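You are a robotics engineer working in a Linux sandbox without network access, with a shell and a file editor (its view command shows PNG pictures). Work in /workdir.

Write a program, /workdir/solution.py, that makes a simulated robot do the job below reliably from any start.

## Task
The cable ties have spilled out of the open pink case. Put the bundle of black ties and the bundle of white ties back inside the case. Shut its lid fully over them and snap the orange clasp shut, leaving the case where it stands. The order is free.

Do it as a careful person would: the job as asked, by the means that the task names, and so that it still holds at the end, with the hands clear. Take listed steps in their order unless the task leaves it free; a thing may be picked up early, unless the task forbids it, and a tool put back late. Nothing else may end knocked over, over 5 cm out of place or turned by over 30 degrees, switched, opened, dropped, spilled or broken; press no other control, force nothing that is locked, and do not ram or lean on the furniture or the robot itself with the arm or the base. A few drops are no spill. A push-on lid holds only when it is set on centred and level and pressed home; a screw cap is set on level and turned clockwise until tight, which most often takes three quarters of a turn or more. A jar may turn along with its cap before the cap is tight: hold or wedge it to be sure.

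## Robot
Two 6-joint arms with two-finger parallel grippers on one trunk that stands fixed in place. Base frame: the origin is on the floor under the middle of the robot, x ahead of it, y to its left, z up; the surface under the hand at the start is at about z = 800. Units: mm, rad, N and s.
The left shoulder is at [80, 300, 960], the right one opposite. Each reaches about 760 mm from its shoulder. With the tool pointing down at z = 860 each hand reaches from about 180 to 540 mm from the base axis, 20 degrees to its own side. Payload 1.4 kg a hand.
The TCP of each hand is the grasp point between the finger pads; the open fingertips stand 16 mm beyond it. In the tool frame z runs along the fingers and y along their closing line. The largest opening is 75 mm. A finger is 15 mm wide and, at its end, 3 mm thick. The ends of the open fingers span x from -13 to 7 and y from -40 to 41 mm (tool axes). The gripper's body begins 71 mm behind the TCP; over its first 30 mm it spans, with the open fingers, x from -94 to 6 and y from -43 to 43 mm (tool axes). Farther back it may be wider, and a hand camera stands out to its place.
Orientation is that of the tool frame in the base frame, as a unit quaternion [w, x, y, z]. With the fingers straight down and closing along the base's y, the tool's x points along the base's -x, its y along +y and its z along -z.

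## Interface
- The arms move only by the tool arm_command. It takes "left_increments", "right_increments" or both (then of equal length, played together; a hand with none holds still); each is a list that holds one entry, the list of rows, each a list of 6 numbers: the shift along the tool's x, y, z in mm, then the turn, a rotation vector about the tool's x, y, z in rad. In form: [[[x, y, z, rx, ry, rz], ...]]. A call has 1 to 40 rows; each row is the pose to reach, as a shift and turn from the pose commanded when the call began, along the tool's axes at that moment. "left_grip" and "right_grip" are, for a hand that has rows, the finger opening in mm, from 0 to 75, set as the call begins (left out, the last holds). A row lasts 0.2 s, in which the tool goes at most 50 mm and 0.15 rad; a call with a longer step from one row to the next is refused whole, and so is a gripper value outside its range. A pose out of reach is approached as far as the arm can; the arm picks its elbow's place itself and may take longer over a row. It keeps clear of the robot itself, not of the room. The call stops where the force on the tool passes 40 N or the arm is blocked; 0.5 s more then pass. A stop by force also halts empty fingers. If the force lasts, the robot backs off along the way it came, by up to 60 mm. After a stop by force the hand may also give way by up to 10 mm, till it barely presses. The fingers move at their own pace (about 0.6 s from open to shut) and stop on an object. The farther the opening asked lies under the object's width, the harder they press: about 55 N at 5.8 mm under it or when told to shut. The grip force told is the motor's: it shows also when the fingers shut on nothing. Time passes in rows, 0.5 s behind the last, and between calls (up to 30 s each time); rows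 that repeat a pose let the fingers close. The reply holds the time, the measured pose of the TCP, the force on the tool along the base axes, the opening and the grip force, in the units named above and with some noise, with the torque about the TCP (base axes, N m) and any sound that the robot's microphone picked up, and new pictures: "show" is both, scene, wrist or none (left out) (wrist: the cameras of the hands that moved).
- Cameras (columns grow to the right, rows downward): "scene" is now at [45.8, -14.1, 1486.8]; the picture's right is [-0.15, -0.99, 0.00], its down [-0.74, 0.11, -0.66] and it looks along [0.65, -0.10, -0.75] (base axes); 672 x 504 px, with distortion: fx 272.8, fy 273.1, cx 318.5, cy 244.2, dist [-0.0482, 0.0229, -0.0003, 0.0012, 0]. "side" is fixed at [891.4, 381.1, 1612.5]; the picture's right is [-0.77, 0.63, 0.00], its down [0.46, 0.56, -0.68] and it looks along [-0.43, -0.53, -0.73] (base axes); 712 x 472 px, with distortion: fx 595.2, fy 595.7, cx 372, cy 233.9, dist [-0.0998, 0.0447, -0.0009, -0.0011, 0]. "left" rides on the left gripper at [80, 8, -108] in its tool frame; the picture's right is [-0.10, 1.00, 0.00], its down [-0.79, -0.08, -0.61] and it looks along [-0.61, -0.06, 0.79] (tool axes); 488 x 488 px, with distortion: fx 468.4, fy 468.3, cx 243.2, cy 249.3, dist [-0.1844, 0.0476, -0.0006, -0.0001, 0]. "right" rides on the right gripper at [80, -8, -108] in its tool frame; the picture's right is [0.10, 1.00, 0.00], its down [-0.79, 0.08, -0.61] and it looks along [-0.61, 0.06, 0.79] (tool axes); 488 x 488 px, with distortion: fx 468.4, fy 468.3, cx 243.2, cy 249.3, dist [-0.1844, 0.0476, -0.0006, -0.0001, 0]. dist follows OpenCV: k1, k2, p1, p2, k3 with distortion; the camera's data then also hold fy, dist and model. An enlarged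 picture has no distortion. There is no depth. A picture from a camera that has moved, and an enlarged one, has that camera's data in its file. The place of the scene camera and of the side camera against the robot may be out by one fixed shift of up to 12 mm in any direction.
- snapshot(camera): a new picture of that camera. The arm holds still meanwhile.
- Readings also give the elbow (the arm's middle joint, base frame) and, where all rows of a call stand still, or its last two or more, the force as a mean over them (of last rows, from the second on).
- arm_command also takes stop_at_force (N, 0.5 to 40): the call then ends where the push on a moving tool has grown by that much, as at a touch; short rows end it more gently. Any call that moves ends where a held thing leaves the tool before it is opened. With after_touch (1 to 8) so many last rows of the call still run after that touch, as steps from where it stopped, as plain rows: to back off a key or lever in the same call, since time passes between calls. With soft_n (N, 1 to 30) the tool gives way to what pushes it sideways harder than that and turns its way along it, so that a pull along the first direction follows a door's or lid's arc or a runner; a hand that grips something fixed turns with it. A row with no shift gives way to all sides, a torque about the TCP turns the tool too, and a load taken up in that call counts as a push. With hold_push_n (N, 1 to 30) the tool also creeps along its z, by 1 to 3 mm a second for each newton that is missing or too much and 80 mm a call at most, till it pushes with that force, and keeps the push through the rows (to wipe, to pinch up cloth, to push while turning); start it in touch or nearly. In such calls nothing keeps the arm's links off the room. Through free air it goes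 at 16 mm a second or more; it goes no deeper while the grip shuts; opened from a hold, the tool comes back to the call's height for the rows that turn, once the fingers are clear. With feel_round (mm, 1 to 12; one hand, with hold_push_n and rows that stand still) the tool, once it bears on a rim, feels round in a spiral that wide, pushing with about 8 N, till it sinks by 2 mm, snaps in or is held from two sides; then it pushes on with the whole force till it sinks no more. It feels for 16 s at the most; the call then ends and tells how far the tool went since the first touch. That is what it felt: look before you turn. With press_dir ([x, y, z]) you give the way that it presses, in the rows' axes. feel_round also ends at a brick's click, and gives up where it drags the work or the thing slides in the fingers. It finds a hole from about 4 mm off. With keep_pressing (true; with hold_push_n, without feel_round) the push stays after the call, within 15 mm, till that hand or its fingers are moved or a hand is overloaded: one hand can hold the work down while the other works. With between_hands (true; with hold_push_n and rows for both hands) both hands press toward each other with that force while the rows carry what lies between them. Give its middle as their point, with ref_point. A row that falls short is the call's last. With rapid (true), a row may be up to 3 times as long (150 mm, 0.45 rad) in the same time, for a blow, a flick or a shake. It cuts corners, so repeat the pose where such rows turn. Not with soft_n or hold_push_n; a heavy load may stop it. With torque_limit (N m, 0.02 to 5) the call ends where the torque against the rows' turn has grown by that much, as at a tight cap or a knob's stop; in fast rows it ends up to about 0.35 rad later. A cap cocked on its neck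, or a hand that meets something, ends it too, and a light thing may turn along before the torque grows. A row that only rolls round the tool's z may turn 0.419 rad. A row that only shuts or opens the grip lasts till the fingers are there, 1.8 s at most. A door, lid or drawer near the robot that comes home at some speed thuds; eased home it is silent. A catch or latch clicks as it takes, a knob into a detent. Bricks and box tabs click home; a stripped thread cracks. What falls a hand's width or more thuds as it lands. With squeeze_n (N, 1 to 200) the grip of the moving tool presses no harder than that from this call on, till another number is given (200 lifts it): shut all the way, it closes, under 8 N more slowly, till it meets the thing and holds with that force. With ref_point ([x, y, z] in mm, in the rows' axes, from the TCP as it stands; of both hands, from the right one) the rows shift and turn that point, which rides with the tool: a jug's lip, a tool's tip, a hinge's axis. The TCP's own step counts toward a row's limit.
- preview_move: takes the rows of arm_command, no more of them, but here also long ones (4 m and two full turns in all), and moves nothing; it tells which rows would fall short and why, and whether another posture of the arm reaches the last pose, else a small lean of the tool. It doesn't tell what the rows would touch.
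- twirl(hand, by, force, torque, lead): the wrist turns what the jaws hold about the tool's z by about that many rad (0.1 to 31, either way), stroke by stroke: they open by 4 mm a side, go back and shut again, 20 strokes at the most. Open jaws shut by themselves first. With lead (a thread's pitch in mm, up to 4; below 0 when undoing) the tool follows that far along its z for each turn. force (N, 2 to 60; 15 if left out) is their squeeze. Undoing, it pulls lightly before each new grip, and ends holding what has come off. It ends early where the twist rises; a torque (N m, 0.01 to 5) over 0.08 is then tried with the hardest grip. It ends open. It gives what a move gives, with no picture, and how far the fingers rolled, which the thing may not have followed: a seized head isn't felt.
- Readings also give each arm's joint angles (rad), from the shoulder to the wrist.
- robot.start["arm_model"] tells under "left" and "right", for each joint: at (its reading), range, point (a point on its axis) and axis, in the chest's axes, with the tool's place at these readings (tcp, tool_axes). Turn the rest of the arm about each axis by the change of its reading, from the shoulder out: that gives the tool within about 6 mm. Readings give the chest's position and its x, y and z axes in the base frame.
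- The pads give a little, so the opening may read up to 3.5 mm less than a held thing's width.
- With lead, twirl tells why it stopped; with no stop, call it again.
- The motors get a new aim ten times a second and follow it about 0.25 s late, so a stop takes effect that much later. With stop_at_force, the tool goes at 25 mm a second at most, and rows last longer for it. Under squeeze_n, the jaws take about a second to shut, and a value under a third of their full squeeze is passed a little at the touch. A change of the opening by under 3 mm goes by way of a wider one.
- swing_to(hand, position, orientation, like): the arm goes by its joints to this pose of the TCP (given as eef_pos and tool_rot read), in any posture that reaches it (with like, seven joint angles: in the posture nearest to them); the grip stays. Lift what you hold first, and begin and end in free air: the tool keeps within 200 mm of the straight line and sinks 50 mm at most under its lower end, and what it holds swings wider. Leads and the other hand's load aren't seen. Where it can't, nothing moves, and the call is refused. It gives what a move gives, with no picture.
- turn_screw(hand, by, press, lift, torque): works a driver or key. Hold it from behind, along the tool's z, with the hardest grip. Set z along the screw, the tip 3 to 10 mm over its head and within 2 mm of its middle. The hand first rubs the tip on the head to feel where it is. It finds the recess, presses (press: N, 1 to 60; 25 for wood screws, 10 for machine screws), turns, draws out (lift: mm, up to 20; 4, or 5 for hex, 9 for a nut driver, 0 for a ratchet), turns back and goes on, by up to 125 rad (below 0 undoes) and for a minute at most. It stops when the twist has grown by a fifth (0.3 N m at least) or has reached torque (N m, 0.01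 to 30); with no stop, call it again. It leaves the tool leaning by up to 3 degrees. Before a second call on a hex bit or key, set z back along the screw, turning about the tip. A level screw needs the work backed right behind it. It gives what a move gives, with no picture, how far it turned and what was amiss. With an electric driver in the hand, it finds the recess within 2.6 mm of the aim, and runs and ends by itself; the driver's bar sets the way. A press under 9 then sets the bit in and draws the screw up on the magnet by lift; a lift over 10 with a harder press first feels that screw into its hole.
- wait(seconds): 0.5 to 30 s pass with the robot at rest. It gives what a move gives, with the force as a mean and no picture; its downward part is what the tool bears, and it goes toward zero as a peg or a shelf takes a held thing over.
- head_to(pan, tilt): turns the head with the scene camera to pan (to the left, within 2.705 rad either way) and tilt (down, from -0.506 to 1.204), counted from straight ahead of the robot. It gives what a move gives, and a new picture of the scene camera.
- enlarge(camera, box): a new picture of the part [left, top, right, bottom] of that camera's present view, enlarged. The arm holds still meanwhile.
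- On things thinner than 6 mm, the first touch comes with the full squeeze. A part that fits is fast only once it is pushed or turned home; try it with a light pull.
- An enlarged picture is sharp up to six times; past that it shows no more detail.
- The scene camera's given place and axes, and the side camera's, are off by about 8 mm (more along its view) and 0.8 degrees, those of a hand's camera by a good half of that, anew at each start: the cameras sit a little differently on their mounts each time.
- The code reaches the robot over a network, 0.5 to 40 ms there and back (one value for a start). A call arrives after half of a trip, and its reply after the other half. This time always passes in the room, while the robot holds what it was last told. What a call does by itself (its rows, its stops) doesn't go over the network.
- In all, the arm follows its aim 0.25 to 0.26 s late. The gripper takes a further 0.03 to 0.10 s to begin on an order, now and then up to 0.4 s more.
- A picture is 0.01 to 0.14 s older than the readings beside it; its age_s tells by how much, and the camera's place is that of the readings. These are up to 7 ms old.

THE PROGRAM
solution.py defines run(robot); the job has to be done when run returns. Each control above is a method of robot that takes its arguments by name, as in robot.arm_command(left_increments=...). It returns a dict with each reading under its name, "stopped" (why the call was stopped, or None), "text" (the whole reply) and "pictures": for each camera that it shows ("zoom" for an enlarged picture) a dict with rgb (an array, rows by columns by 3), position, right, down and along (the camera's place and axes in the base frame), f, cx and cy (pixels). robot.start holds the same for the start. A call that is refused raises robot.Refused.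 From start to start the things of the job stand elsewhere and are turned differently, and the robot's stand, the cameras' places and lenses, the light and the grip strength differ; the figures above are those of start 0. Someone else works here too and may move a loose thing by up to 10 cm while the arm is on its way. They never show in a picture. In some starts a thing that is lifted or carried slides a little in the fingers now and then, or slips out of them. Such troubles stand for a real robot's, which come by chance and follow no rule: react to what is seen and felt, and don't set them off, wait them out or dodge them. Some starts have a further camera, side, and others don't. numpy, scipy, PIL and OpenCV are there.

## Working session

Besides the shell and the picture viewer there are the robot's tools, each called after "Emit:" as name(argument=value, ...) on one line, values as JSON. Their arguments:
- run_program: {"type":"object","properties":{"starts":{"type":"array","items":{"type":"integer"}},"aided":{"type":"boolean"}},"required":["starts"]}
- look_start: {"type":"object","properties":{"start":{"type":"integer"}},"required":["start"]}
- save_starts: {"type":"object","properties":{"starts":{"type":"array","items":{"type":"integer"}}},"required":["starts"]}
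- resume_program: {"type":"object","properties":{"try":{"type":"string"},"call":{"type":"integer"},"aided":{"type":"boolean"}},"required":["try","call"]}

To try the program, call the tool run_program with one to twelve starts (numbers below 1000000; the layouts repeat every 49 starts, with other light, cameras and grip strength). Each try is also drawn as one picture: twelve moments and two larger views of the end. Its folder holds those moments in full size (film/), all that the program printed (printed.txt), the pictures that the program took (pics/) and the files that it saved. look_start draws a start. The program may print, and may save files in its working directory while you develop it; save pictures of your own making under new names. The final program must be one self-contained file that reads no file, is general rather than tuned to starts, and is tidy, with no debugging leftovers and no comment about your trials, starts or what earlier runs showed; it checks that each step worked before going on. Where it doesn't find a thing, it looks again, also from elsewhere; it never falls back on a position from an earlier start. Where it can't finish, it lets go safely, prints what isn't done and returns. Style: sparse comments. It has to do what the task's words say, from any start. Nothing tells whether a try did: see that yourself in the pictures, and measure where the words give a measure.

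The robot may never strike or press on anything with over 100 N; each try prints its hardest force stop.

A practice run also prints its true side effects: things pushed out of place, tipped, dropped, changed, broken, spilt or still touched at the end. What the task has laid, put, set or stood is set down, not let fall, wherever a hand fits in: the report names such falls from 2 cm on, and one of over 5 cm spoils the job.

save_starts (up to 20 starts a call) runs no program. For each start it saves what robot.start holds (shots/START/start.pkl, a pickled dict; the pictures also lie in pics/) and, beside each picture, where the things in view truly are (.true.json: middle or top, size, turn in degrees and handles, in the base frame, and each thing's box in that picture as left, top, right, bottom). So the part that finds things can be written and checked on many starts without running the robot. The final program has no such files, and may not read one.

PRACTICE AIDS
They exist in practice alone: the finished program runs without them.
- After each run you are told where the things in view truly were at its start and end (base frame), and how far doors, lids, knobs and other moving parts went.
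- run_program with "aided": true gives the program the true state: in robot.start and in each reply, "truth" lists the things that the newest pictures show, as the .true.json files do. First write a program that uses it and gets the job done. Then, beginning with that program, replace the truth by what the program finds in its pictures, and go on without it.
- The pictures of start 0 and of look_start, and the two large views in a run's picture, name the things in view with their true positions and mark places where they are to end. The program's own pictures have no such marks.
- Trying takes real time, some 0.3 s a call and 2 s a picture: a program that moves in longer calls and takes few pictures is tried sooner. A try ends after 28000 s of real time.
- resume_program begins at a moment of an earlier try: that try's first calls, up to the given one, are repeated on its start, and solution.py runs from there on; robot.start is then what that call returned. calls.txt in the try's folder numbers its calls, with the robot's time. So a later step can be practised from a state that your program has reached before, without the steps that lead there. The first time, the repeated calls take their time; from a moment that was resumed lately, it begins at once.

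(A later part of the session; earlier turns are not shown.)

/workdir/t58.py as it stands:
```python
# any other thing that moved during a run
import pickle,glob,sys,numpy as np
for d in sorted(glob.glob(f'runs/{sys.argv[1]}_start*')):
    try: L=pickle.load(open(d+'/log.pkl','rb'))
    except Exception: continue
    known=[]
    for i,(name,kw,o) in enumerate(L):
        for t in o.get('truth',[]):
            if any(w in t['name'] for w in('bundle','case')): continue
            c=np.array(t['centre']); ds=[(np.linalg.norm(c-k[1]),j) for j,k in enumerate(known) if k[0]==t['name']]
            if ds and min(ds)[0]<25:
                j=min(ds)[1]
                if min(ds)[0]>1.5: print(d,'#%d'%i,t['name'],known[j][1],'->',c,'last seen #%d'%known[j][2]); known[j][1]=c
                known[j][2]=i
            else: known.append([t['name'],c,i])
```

Emit:
run_program(starts=[17,21,26,27,34,36,37,39,41,45,67,60], aided=true)

```text
start 17: the program ran to its end; ended at 392 s after 148 calls; force stops 0; side effects: none; picture: runs/038_start17/film.png
truly, at the start (base frame, mm): black cable tie bundle middle [405.0, 91.0, 806.0], turned -166.0 degrees; pink case middle [622.0, -4.0, 818.0], turned 79.0 degrees; white cable tie bundle middle [597.0, 206.0, 806.0], turned 2.0 degrees; pink case lid middle [541.0, 12.0, 889.0], turned to 110.0 degrees (shut 0.0, open 110.0); orange case clasp middle [643.0, 107.0, 815.0], turned to 70.0 degrees (shut 0.0, open 70.0); wound stator middle [420.0, -329.0, 824.0], turned 178.0 degrees; wound stator middle [464.0, -330.0, 861.0], turned -92.0 degrees; wound stator middle [508.0, -329.0, 898.0], turned 179.0 degrees; green pen middle [342.0, 358.0, 804.0], turned -110.0 degrees; wound stator middle [419.0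, -421.0, 861.0], turned -88.0 degrees; wound stator middle [508.0, -330.0, 824.0], turned -89.0 degrees; wound stator middle [375.0, -422.0, 824.0], turned 179.0 degrees; wound stator middle [463.0, -422.0, 898.0], turned -180.0 degrees; wound stator middle [463.0, -422.0, 824.0], turned 179.0 degrees; wound stator middle [552.0, -329.0, 861.0], turned 179.0 degrees; wound stator middle [552.0, -331.0, 935.0], turned 180.0 degrees
truly, at the end (base frame, mm): black cable tie bundle middle [651.0, -6.0, 810.0], turned -97.0 degrees; pink case middle [628.0, -4.0, 818.0], turned 80.0 degrees; white cable tie bundle middle [649.0, -2.0, 822.0], turned -88.0 degrees; pink case lid middle [629.0, -4.0, 841.0], turned to -0.0 degrees (shut 0.0, open 110.0); orange case clasp middle [646.0, 98.0, 829.0], turned to 0.0 degrees (shut 0.0, open 70.0); wound stator middle [422.0, -513.0, 898.0], turned 179.0 degrees; wound stator middle [379.0, -514.0, 861.0], turned 179.0 degrees; wound stator middle [466.0, -515.0, 935.0], turned 178.0 degrees; wound stator middle [419.0, -421.0, 861.0], turned -88.0 degrees; wound stator middle [463.0, -422.0, 898.0], turned -180.0 degrees; wound stator middle [335.0, -514.0, 824.0], turned -88.0 degrees; wound stator middle [375.0, -422.0, 824.0], turned 179.0 degrees; wound stator middle [509.0, -514.0, 972.0], turned 180.0 degrees; wound stator middle [507.0, -421.0, 935.0], turned 179.0 degrees; green pen middle [342.0, 358.0, 804.0], turned -110.0 degrees; wound stator middle [408.0, -606.0, 898.0], turned 180.0 degrees
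truly, parts that move: pink case lid turns from 0 (shut) to 110 (open) degrees: 110 at the start, -0 to 110 on the way, -0 at the end; orange case clasp turns from 0 (shut) to 70 (open) degrees: 70 at the start, 0 to 70 on the way, 0 at the end; black-grip vice lever turns from 0 (shut) to 100 (open) degrees: 0 at the start, 0 to 0 on the way, 0 at the end

start 21: the program ran to its end; ended at 741 s after 255 calls; force stops 0; side effects: none; picture: runs/038_start21/film.png
truly, at the start (base frame, mm): black cable tie bundle middle [380.0, 215.0, 806.0], turned -144.0 degrees; pink case middle [447.0, -39.0, 818.0], turned -179.0 degrees; white cable tie bundle middle [646.0, 122.0, 806.0], turned 171.0 degrees; pink case lid middle [448.0, -122.0, 889.0], turned to 110.0 degrees (shut 0.0, open 110.0); orange case clasp middle [335.0, -41.0, 815.0], turned to 70.0 degrees (shut 0.0, open 70.0); wound stator middle [375.0, -372.0, 824.0], turned 179.0 degrees; wound stator middle [420.0, -279.0, 824.0], turned 178.0 degrees; green pen middle [342.0, 381.0, 804.0], turned -110.0 degrees; wound stator middle [419.0, -371.0, 861.0], turned -88.0 degrees; wound stator middle [464.0, -280.0, 861.0], turned -92.0 degrees; wound stator middle [463.0, -372.0, 898.0], turned -180.0 degrees; wound stator middle [335.0, -464.0, 824.0], turned -88.0 degrees; wound stator middle [379.0, -464.0, 861.0], turned 179.0 degrees; wound stator middle [463.0, -372.0, 824.0], turned 179.0 degrees; wound stator middle [422.0, -463.0, 898.0], turned 179.0 degrees; wound stator middle [508.0, -279.0, 898.0], turned 179.0 degrees
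truly, at the end (base frame, mm): black cable tie bundle middle [449.0, -21.0, 810.0], turned -178.0 degrees; pink case middle [452.0, -39.0, 818.0], turned -177.0 degrees; white cable tie bundle middle [460.0, -62.0, 810.0], turned 176.0 degrees; pink case lid middle [451.0, -38.0, 841.0], turned to -0.0 degrees (shut 0.0, open 110.0); orange case clasp middle [348.0, -44.0, 829.0], turned to 0.1 degrees (shut 0.0, open 70.0); wound stator middle [422.0, -463.0, 898.0], turned 179.0 degrees; wound stator middle [379.0, -464.0, 861.0], turned 179.0 degrees; wound stator middle [466.0, -465.0, 935.0], turned 178.0 degrees; wound stator middle [335.0, -464.0, 824.0], turned -88.0 degrees; wound stator middle [408.0, -556.0, 898.0], turned 180.0 degrees; wound stator middle [364.0, -555.0, 861.0], turned -179.0 degrees; wound stator middle [419.0, -371.0, 861.0], turned -88.0 degrees; wound stator middle [452.0, -556.0, 935.0], turned -90.0 degrees; wound stator middle [463.0, -372.0, 898.0], turned -180.0 degrees; wound stator middle [509.0, -464.0, 972.0], turned 180.0 degrees; wound stator middle [375.0, -372.0, 824.0], turned 179.0 degrees
truly, parts that move: pink case lid turns from 0 (shut) to 110 (open) degrees: 110 at the start, -0 to 110 on the way, -0 at the end; orange case clasp turns from 0 (shut) to 70 (open) degrees: 70 at the start, 0 to 70 on the way, 0.1 at the end; black-grip vice lever turns from 0 (shut) to 100 (open) degrees: 0 at the start, 0 to 0 on the way, 0 at the end; black-grip vice jaw slides from -14 (shut) to 2 (open) mm: -0 at the start, -0 to -0 on the way, -0 at the end

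start 26: the program ran to its end; ended at 320 s after 122 calls; force stops 0; side effects: none; picture: runs/038_start26/film.png
truly, at the start (base frame, mm): black cable tie bundle middle [367.0, 202.0, 806.0], turned 98.0 degrees; pink case middle [503.0, -84.0, 818.0], turned -8.0 degrees; white cable tie bundle middle [568.0, 143.0, 806.0], turned 88.0 degrees; pink case lid middle [516.0, -2.0, 889.0], turned to 110.0 degrees (shut 0.0, open 110.0); orange case clasp middle [614.0, -101.0, 815.0], turned to 70.0 degrees (shut 0.0, open 70.0); wound stator middle [420.0, -329.0, 824.0], turned 178.0 degrees; wound stator middle [464.0, -330.0, 861.0], turned -92.0 degrees; wound stator middle [508.0, -329.0, 898.0], turned 179.0 degrees; green pen middle [342.0, 365.0, 804.0], turned -110.0 degrees; wound stator middle [419.0, -421.0, 861.0], turned -88.0 degrees; wound stator middle [508.0, -330.0, 824.0], turned -89.0 degrees; wound stator middle [463.0, -422.0, 898.0], turned -180.0 degrees; wound stator middle [375.0, -422.0, 824.0], turned 179.0 degrees; wound stator middle [463.0, -422.0, 824.0], turned 179.0 degrees; wound stator middle [552.0, -329.0, 861.0], turned 179.0 degrees; wound stator middle [552.0, -331.0, 935.0], turned 180.0 degrees
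truly, at the end (base frame, mm): black cable tie bundle middle [504.0, -66.0, 810.0], turned -9.0 degrees; pink case middle [504.0, -84.0, 818.0], turned -7.0 degrees; white cable tie bundle middle [511.0, -110.0, 810.0], turned 174.0 degrees; pink case lid middle [505.0, -85.0, 841.0], turned to -0.0 degrees (shut 0.0, open 110.0); orange case clasp middle [607.0, -98.0, 829.0], turned to 0.0 degrees (shut 0.0, open 70.0); wound stator middle [422.0, -513.0, 898.0], turned 179.0 degrees; wound stator middle [379.0, -514.0, 861.0], turned 179.0 degrees; wound stator middle [466.0, -515.0, 935.0], turned 178.0 degrees; wound stator middle [419.0, -421.0, 861.0], turned -88.0 degrees; wound stator middle [463.0, -422.0, 898.0], turned -180.0 degrees; wound stator middle [335.0, -514.0, 824.0], turned -88.0 degrees; wound stator middle [375.0, -422.0, 824.0], turned 179.0 degrees; wound stator middle [507.0, -421.0, 935.0], turned 179.0 degrees; wound stator middle [509.0, -514.0, 972.0], turned 180.0 degrees; wound stator middle [408.0, -606.0, 898.0], turned 180.0 degrees; wound stator middle [364.0, -605.0, 861.0], turned -179.0 degrees
truly, parts that move: pink case lid turns from 0 (shut) to 110 (open) degrees: 110 at the start, -0 to 110 on the way, -0 at the end; orange case clasp turns from 0 (shut) to 70 (open) degrees: 70 at the start, 0 to 70 on the way, 0 at the end; black-grip vice lever turns from 0 (shut) to 100 (open) degrees: 0 at the start, 0 to 0 on the way, 0 at the end

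start 27: the program ran to its end; ended at 494 s after 177 calls; force stops 0; side effects: none; picture: runs/038_start27/film.png
truly, at the start (base frame, mm): black cable tie bundle middle [368.0, 5.0, 806.0], turned -20.0 degrees; pink case middle [408.0, -151.0, 818.0], turned -93.0 degrees; white cable tie bundle middle [603.0, 8.0, 806.0], turned 36.0 degrees; pink case lid middle [490.0, -156.0, 889.0], turned to 110.0 degrees (shut 0.0, open 110.0); orange case clasp middle [403.0, -263.0, 815.0], turned to 70.0 degrees (shut 0.0, open 70.0); wound stator middle [420.0, -379.0, 824.0], turned 178.0 degrees; wound stator middle [464.0, -380.0, 861.0], turned -92.0 degrees; wound stator middle [508.0, -379.0, 898.0], turned 179.0 degrees; wound stator middle [508.0, -380.0, 824.0], turned -89.0 degrees; green pen middle [283.0, 242.0, 804.0], turned -110.0 degrees; wound stator middle [552.0, -379.0, 861.0], turned 179.0 degrees; wound stator middle [419.0, -471.0, 861.0], turned -88.0 degrees; wound stator middle [552.0, -381.0, 935.0], turned 180.0 degrees; tally book middle [534.0, 208.0, 804.0], turned -172.0 degrees; wound stator middle [375.0, -472.0, 824.0], turned 179.0 degrees; wound stator middle [463.0, -472.0, 898.0], turned -180.0 degrees
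truly, at the end (base frame, mm): black cable tie bundle middle [442.0, -150.0, 810.0], turned 92.0 degrees; pink case middle [410.0, -148.0, 818.0], turned -93.0 degrees; white cable tie bundle middle [396.0, -162.0, 810.0], turned 88.0 degrees; pink case lid middle [409.0, -148.0, 841.0], turned to -0.0 degrees (shut 0.0, open 110.0); orange case clasp middle [405.0, -252.0, 829.0], turned to 0.0 degrees (shut 0.0, open 70.0); wound stator middle [419.0, -471.0, 861.0], turned -88.0 degrees; wound stator middle [463.0, -472.0, 898.0], turned -180.0 degrees; wound stator middle [422.0, -563.0, 898.0], turned 179.0 degrees; slotted stator middle [372.0, 550.0, 836.0], turned -149.0 degrees; wound stator middle [375.0, -472.0, 824.0], turned 179.0 degrees; wound stator middle [379.0, -564.0, 861.0], turned 179.0 degrees; wound stator middle [466.0, -565.0, 935.0], turned 178.0 degrees; wound stator middle [507.0, -471.0, 935.0], turned 179.0 degrees; wound stator middle [335.0, -564.0, 824.0], turned -88.0 degrees; wound stator middle [464.0, -380.0, 861.0], turned -92.0 degrees; wound stator middle [420.0, -379.0, 824.0], turned 178.0 degrees
truly, parts that move: pink case lid turns from 0 (shut) to 110 (open) degrees: 110 at the start, -0 to 110 on the way, -0 at the end; orange case clasp turns from 0 (shut) to 70 (open) degrees: 70 at the start, 0 to 70 on the way, 0 at the end; black-grip vice lever turns from 0 (shut) to 100 (open) degrees: 0 at the start, 0 to 0 on the way, 0 at the end; black-grip vice jaw slides from -14 (shut) to 2 (open) mm: -0 at the start, -0 to -0 on the way, -0 at the end

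start 34: the program ran to its end; ended at 303 s after 123 calls; force stops 0; side effects: none; picture: runs/038_start34/film.png
truly, at the start (base frame, mm): black cable tie bundle middle [307.0, 38.0, 806.0], turned -94.0 degrees; pink case middle [477.0, -58.0, 818.0], turned 166.0 degrees; white cable tie bundle middle [650.0, -30.0, 806.0], turned -90.0 degrees; pink case lid middle [455.0, -138.0, 889.0], turned to 110.0 degrees (shut 0.0, open 110.0); orange case clasp middle [368.0, -30.0, 815.0], turned to 70.0 degrees (shut 0.0, open 70.0); wound stator middle [370.0, -329.0, 824.0], turned 178.0 degrees; green pen middle [323.0, 292.0, 804.0], turned -110.0 degrees; wound stator middle [414.0, -330.0, 861.0], turned -92.0 degrees; wound stator middle [325.0, -422.0, 824.0], turned 179.0 degrees; wound stator middle [369.0, -421.0, 861.0], turned -88.0 degrees; wound stator middle [458.0, -329.0, 898.0], turned 179.0 degrees; wound stator middle [413.0, -422.0, 898.0], turned -180.0 degrees; wound stator middle [458.0, -330.0, 824.0], turned -89.0 degrees; wound stator middle [413.0, -422.0, 824.0], turned 179.0 degrees; wound stator middle [457.0, -423.0, 861.0], turned 178.0 degrees; wound stator middle [502.0, -329.0, 861.0], turned 179.0 degrees
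truly, at the end (base frame, mm): black cable tie bundle middle [491.0, -42.0, 810.0], turned 167.0 degrees; pink case middle [483.0, -60.0, 818.0], turned 167.0 degrees; white cable tie bundle middle [482.0, -79.0, 810.0], turned 168.0 degrees; pink case lid middle [482.0, -60.0, 841.0], turned to -0.0 degrees (shut 0.0, open 110.0); orange case clasp middle [381.0, -38.0, 829.0], turned to 0.0 degrees (shut 0.0, open 70.0); wound stator middle [372.0, -513.0, 898.0], turned 179.0 degrees; wound stator middle [416.0, -515.0, 935.0], turned 178.0 degrees; wound stator middle [413.0, -422.0, 898.0], turned -180.0 degrees; wound stator middle [369.0, -421.0, 861.0], turned -88.0 degrees; wound stator middle [329.0, -514.0, 861.0], turned 179.0 degrees; wound stator middle [459.0, -514.0, 972.0], turned 180.0 degrees; wound stator middle [457.0, -421.0, 935.0], turned 179.0 degrees; wound stator middle [325.0, -422.0, 824.0], turned 179.0 degrees; wound stator middle [501.0, -421.0, 972.0], turned 179.0 degrees; wound stator middle [285.0, -514.0, 824.0], turned -88.0 degrees; wound stator middle [503.0, -514.0, 1009.0], turned -89.0 degrees
truly, parts that move: pink case lid turns from 0 (shut) to 110 (open) degrees: 110 at the start, -0 to 110 on the way, -0 at the end; orange case clasp turns from 0 (shut) to 70 (open) degrees: 70 at the start, 0 to 70 on the way, 0 at the end; black-grip vice lever turns from 0 (shut) to 100 (open) degrees: 0 at the start, 0 to 0 on the way, 0 at the end; black-grip vice jaw slides from -14 (shut) to 2 (open) mm: -0 at the start, -0 to -0 on the way, -0 at the end

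start 36: the program ran to its end; ended at 736 s after 257 calls; force stops 0; side effects: tie case was pushed out of place; picture: runs/038_start36/film.png
truly, at the start (base frame, mm): black cable tie bundle middle [465.0, 74.0, 806.0], turned -123.0 degrees; pink case middle [653.0, -21.0, 818.0], turned 169.0 degrees; white cable tie bundle middle [696.0, 135.0, 806.0], turned -49.0 degrees; pink case lid middle [637.0, -102.0, 889.0], turned to 110.0 degrees (shut 0.0, open 110.0); orange case clasp middle [542.0, 0.0, 815.0], turned to 70.0 degrees (shut 0.0, open 70.0); wound stator middle [375.0, -322.0, 824.0], turned 179.0 degrees; green pen middle [342.0, 339.0, 804.0], turned -110.0 degrees; wound stator middle [419.0, -321.0, 861.0], turned -88.0 degrees; wound stator middle [335.0, -414.0, 824.0], turned -88.0 degrees; wound stator middle [379.0, -414.0, 861.0], turned 179.0 degrees; wound stator middle [420.0, -229.0, 824.0], turned 178.0 degrees; wound stator middle [463.0, -322.0, 898.0], turned -180.0 degrees; wound stator middle [422.0, -413.0, 898.0], turned 179.0 degrees; wound stator middle [463.0, -322.0, 824.0], turned 179.0 degrees; wound stator middle [464.0, -230.0, 861.0], turned -92.0 degrees; wound stator middle [466.0, -415.0, 935.0], turned 178.0 degrees
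truly, at the end (base frame, mm): black cable tie bundle middle [871.0, -10.0, 810.0], turned -172.0 degrees; pink case middle [871.0, -35.0, 818.0], turned -176.0 degrees; white cable tie bundle middle [869.0, -59.0, 810.0], turned 3.0 degrees; pink case lid middle [870.0, -34.0, 841.0], turned to -0.0 degrees (shut 0.0, open 110.0); orange case clasp middle [767.0, -42.0, 829.0], turned to 0.0 degrees (shut 0.0, open 70.0); wound stator middle [408.0, -506.0, 898.0], turned 180.0 degrees; wound stator middle [422.0, -413.0, 898.0], turned 179.0 degrees; wound stator middle [364.0, -505.0, 861.0], turned -179.0 degrees; wound stator middle [379.0, -414.0, 861.0], turned 179.0 degrees; wound stator middle [452.0, -506.0, 935.0], turned -90.0 degrees; wound stator middle [466.0, -415.0, 935.0], turned 178.0 degrees; wound stator middle [335.0, -414.0, 824.0], turned -88.0 degrees; wound stator middle [320.0, -507.0, 824.0], turned 179.0 degrees; wound stator middle [496.0, -507.0, 972.0], turned -90.0 degrees; wound stator middle [509.0, -414.0, 972.0], turned 180.0 degrees; green pen middle [342.0, 339.0, 804.0], turned -110.0 degrees
truly, parts that move: pink case lid turns from 0 (shut) to 110 (open) degrees: 110 at the start, -0 to 110 on the way, -0 at the end; orange case clasp turns from 0 (shut) to 70 (open) degrees: 70 at the start, 0 to 70 on the way, 0 at the end; black-grip vice lever turns from 0 (shut) to 100 (open) degrees: 0 at the start, 0 to 0 on the way, 0 at the end

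start 37: the program ran to its end; ended at 318 s after 116 calls; force stops 0; side effects: none; picture: runs/038_start37/film.png
truly, at the start (base frame, mm): black cable tie bundle middle [337.0, 42.0, 806.0], turned -57.0 degrees; pink case middle [648.0, -139.0, 818.0], turned 94.0 degrees; white cable tie bundle middle [506.0, -28.0, 806.0], turned -127.0 degrees; pink case lid middle [566.0, -143.0, 889.0], turned to 110.0 degrees (shut 0.0, open 110.0); orange case clasp middle [641.0, -27.0, 815.0], turned to 70.0 degrees (shut 0.0, open 70.0); wound stator middle [420.0, -329.0, 824.0], turned 178.0 degrees; wound stator middle [464.0, -330.0, 861.0], turned -92.0 degrees; wound stator middle [508.0, -329.0, 898.0], turned 179.0 degrees; green pen middle [342.0, 234.0, 804.0], turned -110.0 degrees; wound stator middle [419.0, -421.0, 861.0], turned -88.0 degrees; wound stator middle [508.0, -330.0, 824.0], turned -89.0 degrees; wound stator middle [375.0, -422.0, 824.0], turned 179.0 degrees; wound stator middle [463.0, -422.0, 898.0], turned -180.0 degrees; wound stator middle [463.0, -422.0, 824.0], turned 179.0 degrees; wound stator middle [552.0, -329.0, 861.0], turned 179.0 degrees; wound stator middle [507.0, -423.0, 861.0], turned 178.0 degrees
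truly, at the end (base frame, mm): black cable tie bundle middle [690.0, -144.0, 810.0], turned 93.0 degrees; pink case middle [652.0, -142.0, 818.0], turned 91.0 degrees; white cable tie bundle middle [659.0, -140.0, 810.0], turned -88.0 degrees; pink case lid middle [653.0, -141.0, 841.0], turned to -0.0 degrees (shut 0.0, open 110.0); orange case clasp middle [650.0, -37.0, 829.0], turned to 0.0 degrees (shut 0.0, open 70.0); wound stator middle [422.0, -513.0, 898.0], turned 179.0 degrees; wound stator middle [379.0, -514.0, 861.0], turned 179.0 degrees; wound stator middle [466.0, -515.0, 935.0], turned 178.0 degrees; wound stator middle [419.0, -421.0, 861.0], turned -88.0 degrees; wound stator middle [463.0, -422.0, 898.0], turned -180.0 degrees; wound stator middle [335.0, -514.0, 824.0], turned -88.0 degrees; wound stator middle [375.0, -422.0, 824.0], turned 179.0 degrees; wound stator middle [509.0, -514.0, 972.0], turned 180.0 degrees; wound stator middle [507.0, -421.0, 935.0], turned 179.0 degrees; wound stator middle [408.0, -606.0, 898.0], turned 180.0 degrees; wound stator middle [364.0, -605.0, 861.0], turned -179.0 degrees
truly, parts that move: pink case lid turns from 0 (shut) to 110 (open) degrees: 110 at the start, -0 to 110 on the way, -0 at the end; orange case clasp turns from 0 (shut) to 70 (open) degrees: 70 at the start, 0 to 70 on the way, 0 at the end; black-grip vice lever turns from 0 (shut) to 100 (open) degrees: 0 at the start, 0 to 0 on the way, 0 at the end

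start 39: the program ran to its end; ended at 432 s after 152 calls; force stops 0; side effects: none; picture: runs/038_start39/film.png
truly, at the start (base frame, mm): black cable tie bundle middle [417.0, 64.0, 806.0], turned -89.0 degrees; pink case middle [709.0, -181.0, 818.0], turned -173.0 degrees; white cable tie bundle middle [587.0, -83.0, 806.0], turned -4.0 degrees; pink case lid middle [718.0, -263.0, 889.0], turned to 110.0 degrees (shut 0.0, open 110.0); orange case clasp middle [597.0, -195.0, 815.0], turned to 70.0 degrees (shut 0.0, open 70.0); wound stator middle [420.0, -379.0, 824.0], turned 178.0 degrees; wound stator middle [464.0, -380.0, 861.0], turned -92.0 degrees; wound stator middle [508.0, -379.0, 898.0], turned 179.0 degrees; wound stator middle [508.0, -380.0, 824.0], turned -89.0 degrees; green pen middle [342.0, 182.0, 804.0], turned -110.0 degrees; wound stator middle [419.0, -471.0, 861.0], turned -88.0 degrees; wound stator middle [552.0, -379.0, 861.0], turned 179.0 degrees; wound stator middle [552.0, -381.0, 935.0], turned 180.0 degrees; wound stator middle [375.0, -472.0, 824.0], turned 179.0 degrees; wound stator middle [463.0, -472.0, 898.0], turned -180.0 degrees; wound stator middle [463.0, -472.0, 824.0], turned 179.0 degrees
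truly, at the end (base frame, mm): black cable tie bundle middle [713.0, -161.0, 810.0], turned -167.0 degrees; pink case middle [717.0, -178.0, 818.0], turned -172.0 degrees; white cable tie bundle middle [715.0, -203.0, 810.0], turned 10.0 degrees; pink case lid middle [716.0, -178.0, 841.0], turned to -0.0 degrees (shut 0.0, open 110.0); orange case clasp middle [614.0, -192.0, 829.0], turned to 0.0 degrees (shut 0.0, open 70.0); wound stator middle [419.0, -471.0, 861.0], turned -88.0 degrees; wound stator middle [463.0, -472.0, 898.0], turned -180.0 degrees; wound stator middle [422.0, -563.0, 898.0], turned 179.0 degrees; wound stator middle [379.0, -564.0, 861.0], turned 179.0 degrees; wound stator middle [375.0, -472.0, 824.0], turned 179.0 degrees; wound stator middle [466.0, -565.0, 935.0], turned 178.0 degrees; slotted stator middle [372.0, 550.0, 836.0], turned -149.0 degrees; wound stator middle [507.0, -471.0, 935.0], turned 179.0 degrees; wound stator middle [335.0, -564.0, 824.0], turned -88.0 degrees; wound stator middle [464.0, -380.0, 861.0], turned -92.0 degrees; wound stator middle [509.0, -564.0, 972.0], turned 180.0 degrees
truly, parts that move: pink case lid turns from 0 (shut) to 110 (open) degrees: 110 at the start, -0 to 110 on the way, -0 at the end; orange case clasp turns from 0 (shut) to 70 (open) degrees: 70 at the start, 0 to 70 on the way, 0 at the end; black-grip vice lever turns from 0 (shut) to 100 (open) degrees: 0 at the start, 0 to 0 on the way, 0 at the end; black-grip vice jaw slides from -14 (shut) to 2 (open) mm: -0 at the start, -0 to -0 on the way, -0 at the end

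start 41: the program ran to its end; ended at 349 s after 128 calls; force stops 0; side effects: none; picture: runs/038_start41/film.png
truly, at the start (base frame, mm): black cable tie bundle middle [410.0, 73.0, 806.0], turned 126.0 degrees; pink case middle [488.0, -165.0, 818.0], turned 59.0 degrees; white cable tie bundle middle [682.0, 31.0, 806.0], turned 47.0 degrees; pink case lid middle [418.0, -121.0, 889.0], turned to 110.0 degrees (shut 0.0, open 110.0); orange case clasp middle [546.0, -69.0, 815.0], turned to 70.0 degrees (shut 0.0, open 70.0); green pen middle [292.0, 275.0, 804.0], turned -110.0 degrees; tally book middle [544.0, 241.0, 804.0], turned -172.0 degrees; slotted stator middle [322.0, 450.0, 836.0], turned -149.0 degrees; wound stator middle [414.0, -480.0, 861.0], turned -92.0 degrees; wound stator middle [458.0, -479.0, 898.0], turned 179.0 degrees; wound stator middle [370.0, -479.0, 824.0], turned 178.0 degrees; wound stator middle [458.0, -480.0, 824.0], turned -89.0 degrees; wound stator middle [502.0, -479.0, 861.0], turned 179.0 degrees; wound stator middle [502.0, -481.0, 935.0], turned 180.0 degrees; wound stator middle [546.0, -479.0, 898.0], turned -88.0 degrees; wound stator middle [546.0, -479.0, 824.0], turned -90.0 degrees
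truly, at the end (base frame, mm): black cable tie bundle middle [501.0, -173.0, 810.0], turned -116.0 degrees; pink case middle [487.0, -166.0, 818.0], turned 59.0 degrees; white cable tie bundle middle [470.0, -154.0, 810.0], turned 61.0 degrees; pink case lid middle [488.0, -166.0, 841.0], turned to -0.0 degrees (shut 0.0, open 110.0); orange case clasp middle [541.0, -77.0, 829.0], turned to 0.0 degrees (shut 0.0, open 70.0); slotted stator middle [322.0, 450.0, 836.0], turned -149.0 degrees; wound stator middle [414.0, -480.0, 861.0], turned -92.0 degrees; wound stator middle [458.0, -479.0, 898.0], turned 179.0 degrees; wound stator middle [413.0, -572.0, 898.0], turned -180.0 degrees; wound stator middle [370.0, -479.0, 824.0], turned 178.0 degrees; wound stator middle [369.0, -571.0, 861.0], turned -88.0 degrees; wound stator middle [457.0, -571.0, 935.0], turned 179.0 degrees; wound stator middle [502.0, -481.0, 935.0], turned 180.0 degrees; wound stator middle [325.0, -572.0, 824.0], turned 179.0 degrees; wound stator middle [501.0, -571.0, 972.0], turned 179.0 degrees; green pen middle [292.0, 275.0, 804.0], turned -110.0 degrees
truly, parts that move: pink case lid turns from 0 (shut) to 110 (open) degrees: 110 at the start, -0 to 110 on the way, -0 at the end; orange case clasp turns from 0 (shut) to 70 (open) degrees: 70 at the start, 0 to 70 on the way, 0 at the end; black-grip vice lever turns from 0 (shut) to 100 (open) degrees: 0 at the start, 0 to 0 on the way, 0 at the end; black-grip vice jaw slides from -14 (shut) to 2 (open) mm: -0 at the start, -0 to -0 on the way, -0 at the end

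start 45: the program ran to its end; ended at 327 s after 132 calls; force stops 0; side effects: none; picture: runs/038_start45/film.png
truly, at the start (base frame, mm): black cable tie bundle middle [372.0, -16.0, 806.0], turned -77.0 degrees; pink case middle [634.0, -126.0, 818.0], turned -172.0 degrees; white cable tie bundle middle [544.0, 5.0, 806.0], turned 155.0 degrees; pink case lid middle [644.0, -208.0, 889.0], turned to 110.0 degrees (shut 0.0, open 110.0); orange case clasp middle [523.0, -141.0, 815.0], turned to 70.0 degrees (shut 0.0, open 70.0); wound stator middle [420.0, -379.0, 824.0], turned 178.0 degrees; wound stator middle [464.0, -380.0, 861.0], turned -92.0 degrees; green pen middle [297.0, 242.0, 804.0], turned -110.0 degrees; wound stator middle [508.0, -379.0, 898.0], turned 179.0 degrees; wound stator middle [508.0, -380.0, 824.0], turned -89.0 degrees; wound stator middle [419.0, -471.0, 861.0], turned -88.0 degrees; wound stator middle [552.0, -379.0, 861.0], turned 179.0 degrees; wound stator middle [375.0, -472.0, 824.0], turned 179.0 degrees; wound stator middle [552.0, -381.0, 935.0], turned 180.0 degrees; wound stator middle [463.0, -472.0, 898.0], turned -180.0 degrees; wound stator middle [463.0, -472.0, 824.0], turned 179.0 degrees
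truly, at the end (base frame, mm): black cable tie bundle middle [639.0, -107.0, 810.0], turned -170.0 degrees; pink case middle [639.0, -126.0, 818.0], turned -172.0 degrees; white cable tie bundle middle [645.0, -142.0, 810.0], turned -171.0 degrees; pink case lid middle [638.0, -125.0, 841.0], turned to -0.0 degrees (shut 0.0, open 110.0); orange case clasp middle [535.0, -141.0, 829.0], turned to 0.0 degrees (shut 0.0, open 70.0); wound stator middle [419.0, -471.0, 861.0], turned -88.0 degrees; wound stator middle [422.0, -563.0, 898.0], turned 179.0 degrees; wound stator middle [463.0, -472.0, 898.0], turned -180.0 degrees; wound stator middle [379.0, -564.0, 861.0], turned 179.0 degrees; wound stator middle [375.0, -472.0, 824.0], turned 179.0 degrees; wound stator middle [466.0, -565.0, 935.0], turned 178.0 degrees; slotted stator middle [372.0, 550.0, 836.0], turned -149.0 degrees; wound stator middle [507.0, -471.0, 935.0], turned 179.0 degrees; wound stator middle [335.0, -564.0, 824.0], turned -88.0 degrees; wound stator middle [509.0, -564.0, 972.0], turned 180.0 degrees; wound stator middle [464.0, -380.0, 861.0], turned -92.0 degrees
truly, parts that move: pink case lid turns from 0 (shut) to 110 (open) degrees: 110 at the start, -0 to 110 on the way, -0 at the end; orange case clasp turns from 0 (shut) to 70 (open) degrees: 70 at the start, 0 to 70 on the way, 0 at the end; black-grip vice lever turns from 0 (shut) to 100 (open) degrees: 0 at the start, 0 to 0 on the way, 0 at the end

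start 67: the program ran to its end; ended at 363 s after 146 calls; force stops 0; side effects: none; picture: runs/038_start67/film.png
truly, at the start (base frame, mm): black cable tie bundle middle [409.0, 36.0, 806.0], turned -83.0 degrees; pink case middle [538.0, -177.0, 818.0], turned -157.0 degrees; white cable tie bundle middle [521.0, -39.0, 806.0], turned 160.0 degrees; pink case lid middle [567.0, -248.0, 892.0], turned to 104.0 degrees (shut 0.0, open 110.0); orange case clasp middle [435.0, -220.0, 815.0], turned to 70.0 degrees (shut 0.0, open 70.0); wound stator middle [470.0, -379.0, 824.0], turned 178.0 degrees; green pen middle [392.0, 201.0, 804.0], turned -110.0 degrees; wound stator middle [514.0, -380.0, 861.0], turned -92.0 degrees; wound stator middle [558.0, -379.0, 898.0], turned 179.0 degrees; wound stator middle [425.0, -472.0, 824.0], turned 179.0 degrees; wound stator middle [469.0, -471.0, 861.0], turned -88.0 degrees; wound stator middle [558.0, -380.0, 824.0], turned -89.0 degrees; wound stator middle [513.0, -472.0, 898.0], turned -180.0 degrees; wound stator middle [513.0, -472.0, 824.0], turned 179.0 degrees; wound stator middle [602.0, -379.0, 861.0], turned 179.0 degrees; wound stator middle [602.0, -381.0, 935.0], turned 180.0 degrees
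truly, at the end (base frame, mm): black cable tie bundle middle [553.0, -192.0, 810.0], turned -158.0 degrees; pink case middle [542.0, -175.0, 818.0], turned -157.0 degrees; white cable tie bundle middle [536.0, -157.0, 810.0], turned -159.0 degrees; pink case lid middle [541.0, -175.0, 841.0], turned to -0.0 degrees (shut 0.0, open 110.0); orange case clasp middle [446.0, -216.0, 829.0], turned to 0.0 degrees (shut 0.0, open 70.0); wound stator middle [429.0, -564.0, 861.0], turned 179.0 degrees; wound stator middle [469.0, -471.0, 861.0], turned -88.0 degrees; wound stator middle [425.0, -472.0, 824.0], turned 179.0 degrees; wound stator middle [472.0, -563.0, 898.0], turned 179.0 degrees; slotted stator middle [422.0, 550.0, 836.0], turned -149.0 degrees; wound stator middle [385.0, -564.0, 824.0], turned -88.0 degrees; wound stator middle [513.0, -472.0, 898.0], turned -180.0 degrees; wound stator middle [516.0, -565.0, 935.0], turned 178.0 degrees; wound stator middle [470.0, -379.0, 824.0], turned 178.0 degrees; wound stator middle [557.0, -471.0, 935.0], turned 179.0 degrees; wound stator middle [514.0, -380.0, 861.0], turned -92.0 degrees
truly, parts that move: pink case lid turns from 0 (shut) to 110 (open) degrees: 104 at the start, -0 to 104 on the way, -0 at the end; orange case clasp turns from 0 (shut) to 70 (open) degrees: 70 at the start, 0 to 70 on the way, 0 at the end; black-grip vice lever turns from 0 (shut) to 100 (open) degrees: 0 at the start, 0 to 0 on the way, 0 at the end

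start 60: the program ran to its end; ended at 295 s after 114 calls; force stops 0; side effects: none; picture: runs/038_start60/film.png
truly, at the start (base frame, mm): black cable tie bundle middle [394.0, 136.0, 806.0], turned 37.0 degrees; pink case middle [449.0, -87.0, 818.0], turned -157.0 degrees; white cable tie bundle middle [636.0, 41.0, 806.0], turned -77.0 degrees; pink case lid middle [481.0, -163.0, 889.0], turned to 110.0 degrees (shut 0.0, open 110.0); orange case clasp middle [346.0, -131.0, 815.0], turned to 70.0 degrees (shut 0.0, open 70.0); wound stator middle [420.0, -329.0, 824.0], turned 178.0 degrees; wound stator middle [464.0, -330.0, 861.0], turned -92.0 degrees; green pen middle [342.0, 337.0, 804.0], turned -110.0 degrees; wound stator middle [508.0, -329.0, 898.0], turned 179.0 degrees; wound stator middle [419.0, -421.0, 861.0], turned -88.0 degrees; wound stator middle [508.0, -330.0, 824.0], turned -89.0 degrees; wound stator middle [375.0, -422.0, 824.0], turned 179.0 degrees; wound stator middle [463.0, -422.0, 898.0], turned -180.0 degrees; wound stator middle [463.0, -422.0, 824.0], turned 179.0 degrees; wound stator middle [552.0, -329.0, 861.0], turned 179.0 degrees; wound stator middle [507.0, -423.0, 861.0], turned 178.0 degrees
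truly, at the end (base frame, mm): black cable tie bundle middle [435.0, -72.0, 810.0], turned 21.0 degrees; pink case middle [449.0, -86.0, 818.0], turned -157.0 degrees; white cable tie bundle middle [458.0, -105.0, 810.0], turned 24.0 degrees; pink case lid middle [448.0, -86.0, 841.0], turned to -0.0 degrees (shut 0.0, open 110.0); orange case clasp middle [354.0, -127.0, 829.0], turned to 0.1 degrees (shut 0.0, open 70.0); wound stator middle [422.0, -513.0, 898.0], turned 179.0 degrees; wound stator middle [379.0, -514.0, 861.0], turned 179.0 degrees; wound stator middle [466.0, -515.0, 935.0], turned 178.0 degrees; wound stator middle [419.0, -421.0, 861.0], turned -88.0 degrees; wound stator middle [463.0, -422.0, 898.0], turned -180.0 degrees; wound stator middle [335.0, -514.0, 824.0], turned -88.0 degrees; wound stator middle [375.0, -422.0, 824.0], turned 179.0 degrees; wound stator middle [509.0, -514.0, 972.0], turned 180.0 degrees; wound stator middle [507.0, -421.0, 935.0], turned 179.0 degrees; wound stator middle [408.0, -606.0, 898.0], turned 180.0 degrees; wound stator middle [364.0, -605.0, 861.0], turned -179.0 degrees
truly, parts that move: pink case lid turns from 0 (shut) to 110 (open) degrees: 110 at the start, -0 to 110 on the way, -0 at the end; orange case clasp turns from 0 (shut) to 70 (open) degrees: 70 at the start, 0 to 70 on the way, 0.1 at the end; black-grip vice lever turns from 0 (shut) to 100 (open) degrees: 0 at the start, 0 to 0 on the way, 0 at the end
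```

```bash
cd /workdir; python3 sm.py 038 | cut -c1-420; python3 t58.py 038; grep -nE "lid|share|hook|clasp|slide|shove|!!" runs/038_start36/log.txt | cut -c1-190
```

```text
038_start60 c3 G25 R c7 G25 R [#81thud] lid-0 share5l cl72 h(5,0.6) cl5 h(2,0.6) cl1 S1 
038_start26 c4 G25 R c6 G24 R [#79thud] lid0 share12r cl70 h(11,1.2) cl12 h(3,0.6) cl1 S-0 
038_start45 c4 G0 c4 G25 R c7 G25 R [#88thud] lid0 share5l share6l cl72 h(4,0.6) cl13 h(3,0.0) cl1 S1 
038_start37 c7 G25 R c10 G26 R [#71thud] lid-0 share5l share6l cl71 h(4,0.6) cl7 h(2,0.4) cl1 S1 
038_start34 c2 G25 R c8 G26 inplace0.095 R [#68thud] lid0 share3l share4l cl71 h(3,0.6) cl15 h(2,0.6) cl1 h(2,0.4) cl1 S0 
038_start67 c3 G25 R c3 G25 R [#65thud] lid0 share5l share5l cl70 h(4,0.6) [#93{'left hand out of reach, approached as far as the arm can':] [#94{'left hand out of reach, approached as far as the arm can':] cl0 cl13 h(3,0.5) [#98{'left hand out of reach, approached as far as the arm can':] [#99{'left hand out of reach, approached as far as the arm can':] cl14 h(6,0.6) [#103{'left hand out of reach, approached as far 
038_start41 c6 G25 R c13 G25 R [#72thud] lid0 share4l share4l cl70 h(4,0.6) cl0 h(3,0.6) cl2 h(6,0.6) cl2 S1 
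038_start17 c7 G0 c6 G25 R c11 G25 R [#95thud] lid0 share6l cl70 h(4,0.6) cl15 h(3,0.5) cl0 h(3,0.2) cl2 S1 
038_start39 c4 G25 R c5 G25 R lid105 lid104 [#86thud] lid0 share6l share6l cl71 h(5,0.5) cl6 h(3,0.0) cl7 h(6,0.0) cl3 h(7,0.0) cl0 S0 
038_start27 c1 G25 R c7 G25 R [#64thud] lid0 share9r share9l cl74 h(26,0.7) [#88{'left hand out of reach, approached as far as the arm can':] [#90stopped in row 4 (left hand): the arm was blocked (hand on] cl74 cl73 h(33,0.7) [#94{'left hand out of reach, approached as far as the arm can':] cl72 h(42,0.7) [#99{'left hand out of reach, approached as far as the arm can':] cl71 S69 share8r cl71 h(9,1.0) cl0 h(2,0.5) [#1
038_start36 c7 G25 inplace0.075 R c7 G25 inplace0.088 R [#76thud] lid0 share6l cl71 h(3,0.6) cl25 h(3,0.0) cl50 h(6,0.2) cl57 h(8,0.1) cl55 S66 share9l cl67 h(3,0.6) cl23 h(3,0.2) cl57 h(6,0.5) cl71 h(31,0.6) cl53 h(60,0.3) cl72 S71 sl sl share28r! cl73 h(4,0.3) cl21 h(3,0.0) cl14 h(7,0.0) cl10 h(10,0.0) cl2 S1 sl 
038_start21 c4 G25 R c13 G26 R lid0 share4l cl70 h(3,0.6) [#90{'left hand out of reach, approached as far as the arm can':] cl70 h(7,0.6) [#95{'left hand out of reach, approached as far as the arm can':] [#96{'left hand out of reach, approached as far as the arm can':] [#97{'left hand out of reach, approached as far as the arm can':] cl70 [#98{'left hand out of reach, approached as far as the arm can':] cl70 [#99{'le
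35:#72 plan_lid right [44.22 23.32  0.55  1.05 -0.41  0.39] 8.3
36:#76    !! None {'heard': 'thud'}
39:#81 lid 0.23318362281721156 case d[0. 1. 0.] dyaw 0.0 tilt 0 lid -0.0 clasp 70.0
40:#81 share 6 left [-17.82   0.02   0.85   0.01  -0.9 ]
42:#89 clasp 1.22 71.46362987935481 case d[0. 1. 0.] dyaw 0.0 tilt 0 lid -0.0 clasp 70.0
43:#89 hook [12.    0.87 -0.    1.43 -0.06] 3 0.5827009054732147
45:#99 clasp 0.62 25.374931390491465 case d[12. -3.  0.] dyaw 2.0 tilt 0 lid -0.0 clasp 23.9
46:#99 hook [12.    0.79  0.    1.77 -0.18] 3 0.0
48:#108 clasp 0.82 49.65791966329283 case d[33. -7.  0.] dyaw 2.0 tilt 0 lid -0.0 clasp 49.0
49:#108 hook [12.    1.02  0.01  1.72  0.93] 6 0.2042913581390064
51:#117 clasp 1.41 57.227985650310565 case d[ 55. -14.   0.] dyaw 6.0 tilt 0 lid -0.0 clasp 56.6
52:#117 hook [12.    1.1   0.54 -1.83 -1.18] 8 0.08484755455531232
54:#127 clasp 1.0 55.31102746162882 case d[ 81. -10.   0.] dyaw 5.0 tilt 0 lid -0.0 clasp 64.7
57:#132 clasp in survey 66.09481028139979 case d[ 81. -10.   0.] dyaw 5.0 tilt 0 lid -0.0 clasp 64.8
58:#132 share 9 left [27.19 12.86  1.06  0.25 -0.03]
60:#141 clasp 1.12 66.88469430621642 case d[ 81. -10.   0.] dyaw 5.0 tilt 0 lid -0.0 clasp 64.8
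61:#141 hook [12.    0.77  0.    1.73 -0.05] 3 0.5978293381598405
63:#153 clasp 0.56 22.931204059076006 case d[ 99. -13.   0.] dyaw 7.0 tilt 0 lid -0.0 clasp 21.8
64:#153 hook [11.97  1.04  0.   -0.39  0.36] 3 0.19958065010828197
66:#162 clasp 0.71 57.39666678848451 case d[120. -16.   0.] dyaw 9.0 tilt 0 lid -0.0 clasp 56.9
67:#162 hook [12.    1.   -0.23  1.89  1.13] 6 0.48342014607766376
69:#172 clasp 1.35 70.71773110268786 case d[139. -20.   0.] dyaw -347.0 tilt 0 lid -0.0 clasp 70.0
70:#172 hook [12.    1.1   0.02 -1.78  0.35] 31 0.5997391024338147
72:#184 clasp 1.24 53.49912697332679 case d[164. -15.   0.] dyaw -343.0 tilt 0 lid -0.0 clasp 51.4
73:#184 hook [12.    1.1  -0.39  1.87  0.2 ] 60 0.2833789385246012
75:#196 clasp 1.91 72.43183656460859 case d[172. -13.   0.] dyaw -343.0 tilt 0 lid -0.0 clasp 70.0
78:#201 clasp in survey 70.97729620760282 case d[172. -13.   0.] dyaw -343.0 tilt 0 lid -0.0 clasp 70.0
79:#201 slide [24.3 -6.   0. ] case d[172. -13.   0.] dyaw -343.0 tilt 0 lid -0.0 clasp 70.0
80:#201 plan_shove left [-38.11  20.     1.08  -0.1    1.85] 1.9
83:#213 slide [-1.8 -1.8  0. ] case d[198. -18.   0.] dyaw -344.0 tilt 0 lid -0.0 clasp 70.0
84:#213 share 28 right None
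86:#216 clasp 1.46 72.56673194739366 case d[198. -18.   0.] dyaw -344.0 tilt 0 lid -0.0 clasp 70.0
87:#216 hook [12.    1.1  -0.1  -1.56 -0.43] 4 0.33621600742478724
89:#225 clasp 0.49 21.350536586241933 case d[206. -16.   0.] dyaw -344.0 tilt 0 lid -0.0 clasp 19.7
90:#225 hook [12.    1.03  0.   -1.87  0.06] 3 0.0
92:#234 clasp 0.69 13.964358918270182 case d[210. -16.   0.] dyaw -344.0 tilt 0 lid -0.0 clasp 12.4
93:#234 hook [11.51  1.1  -0.02 -1.75  0.56] 7 0.0
95:#244 clasp 0.72 9.682308011465047 case d[214. -15.   0.] dyaw -344.0 tilt 0 lid -0.0 clasp 7.7
96:#244 hook [12.    1.1  -0.49  1.9  -1.2 ] 10 0.0
98:#254 clasp 0.59 1.604065567589333 case d[218. -14.   0.] dyaw -345.0 tilt 0 lid -0.0 clasp 0.0
101:#257 clasp in survey 0.8597455787826869 case d[218. -14.   0.] dyaw -345.0 tilt 0 lid -0.0 clasp 0.0
102:#257 slide [-217.3   13.2    0. ] case d[218. -14.   0.] dyaw -345.0 tilt 0 lid -0.0 clasp 0.0
103:#257 plan_shove left [42.    8.07  1.1  -0.13  1.9 ] 1681.5
```

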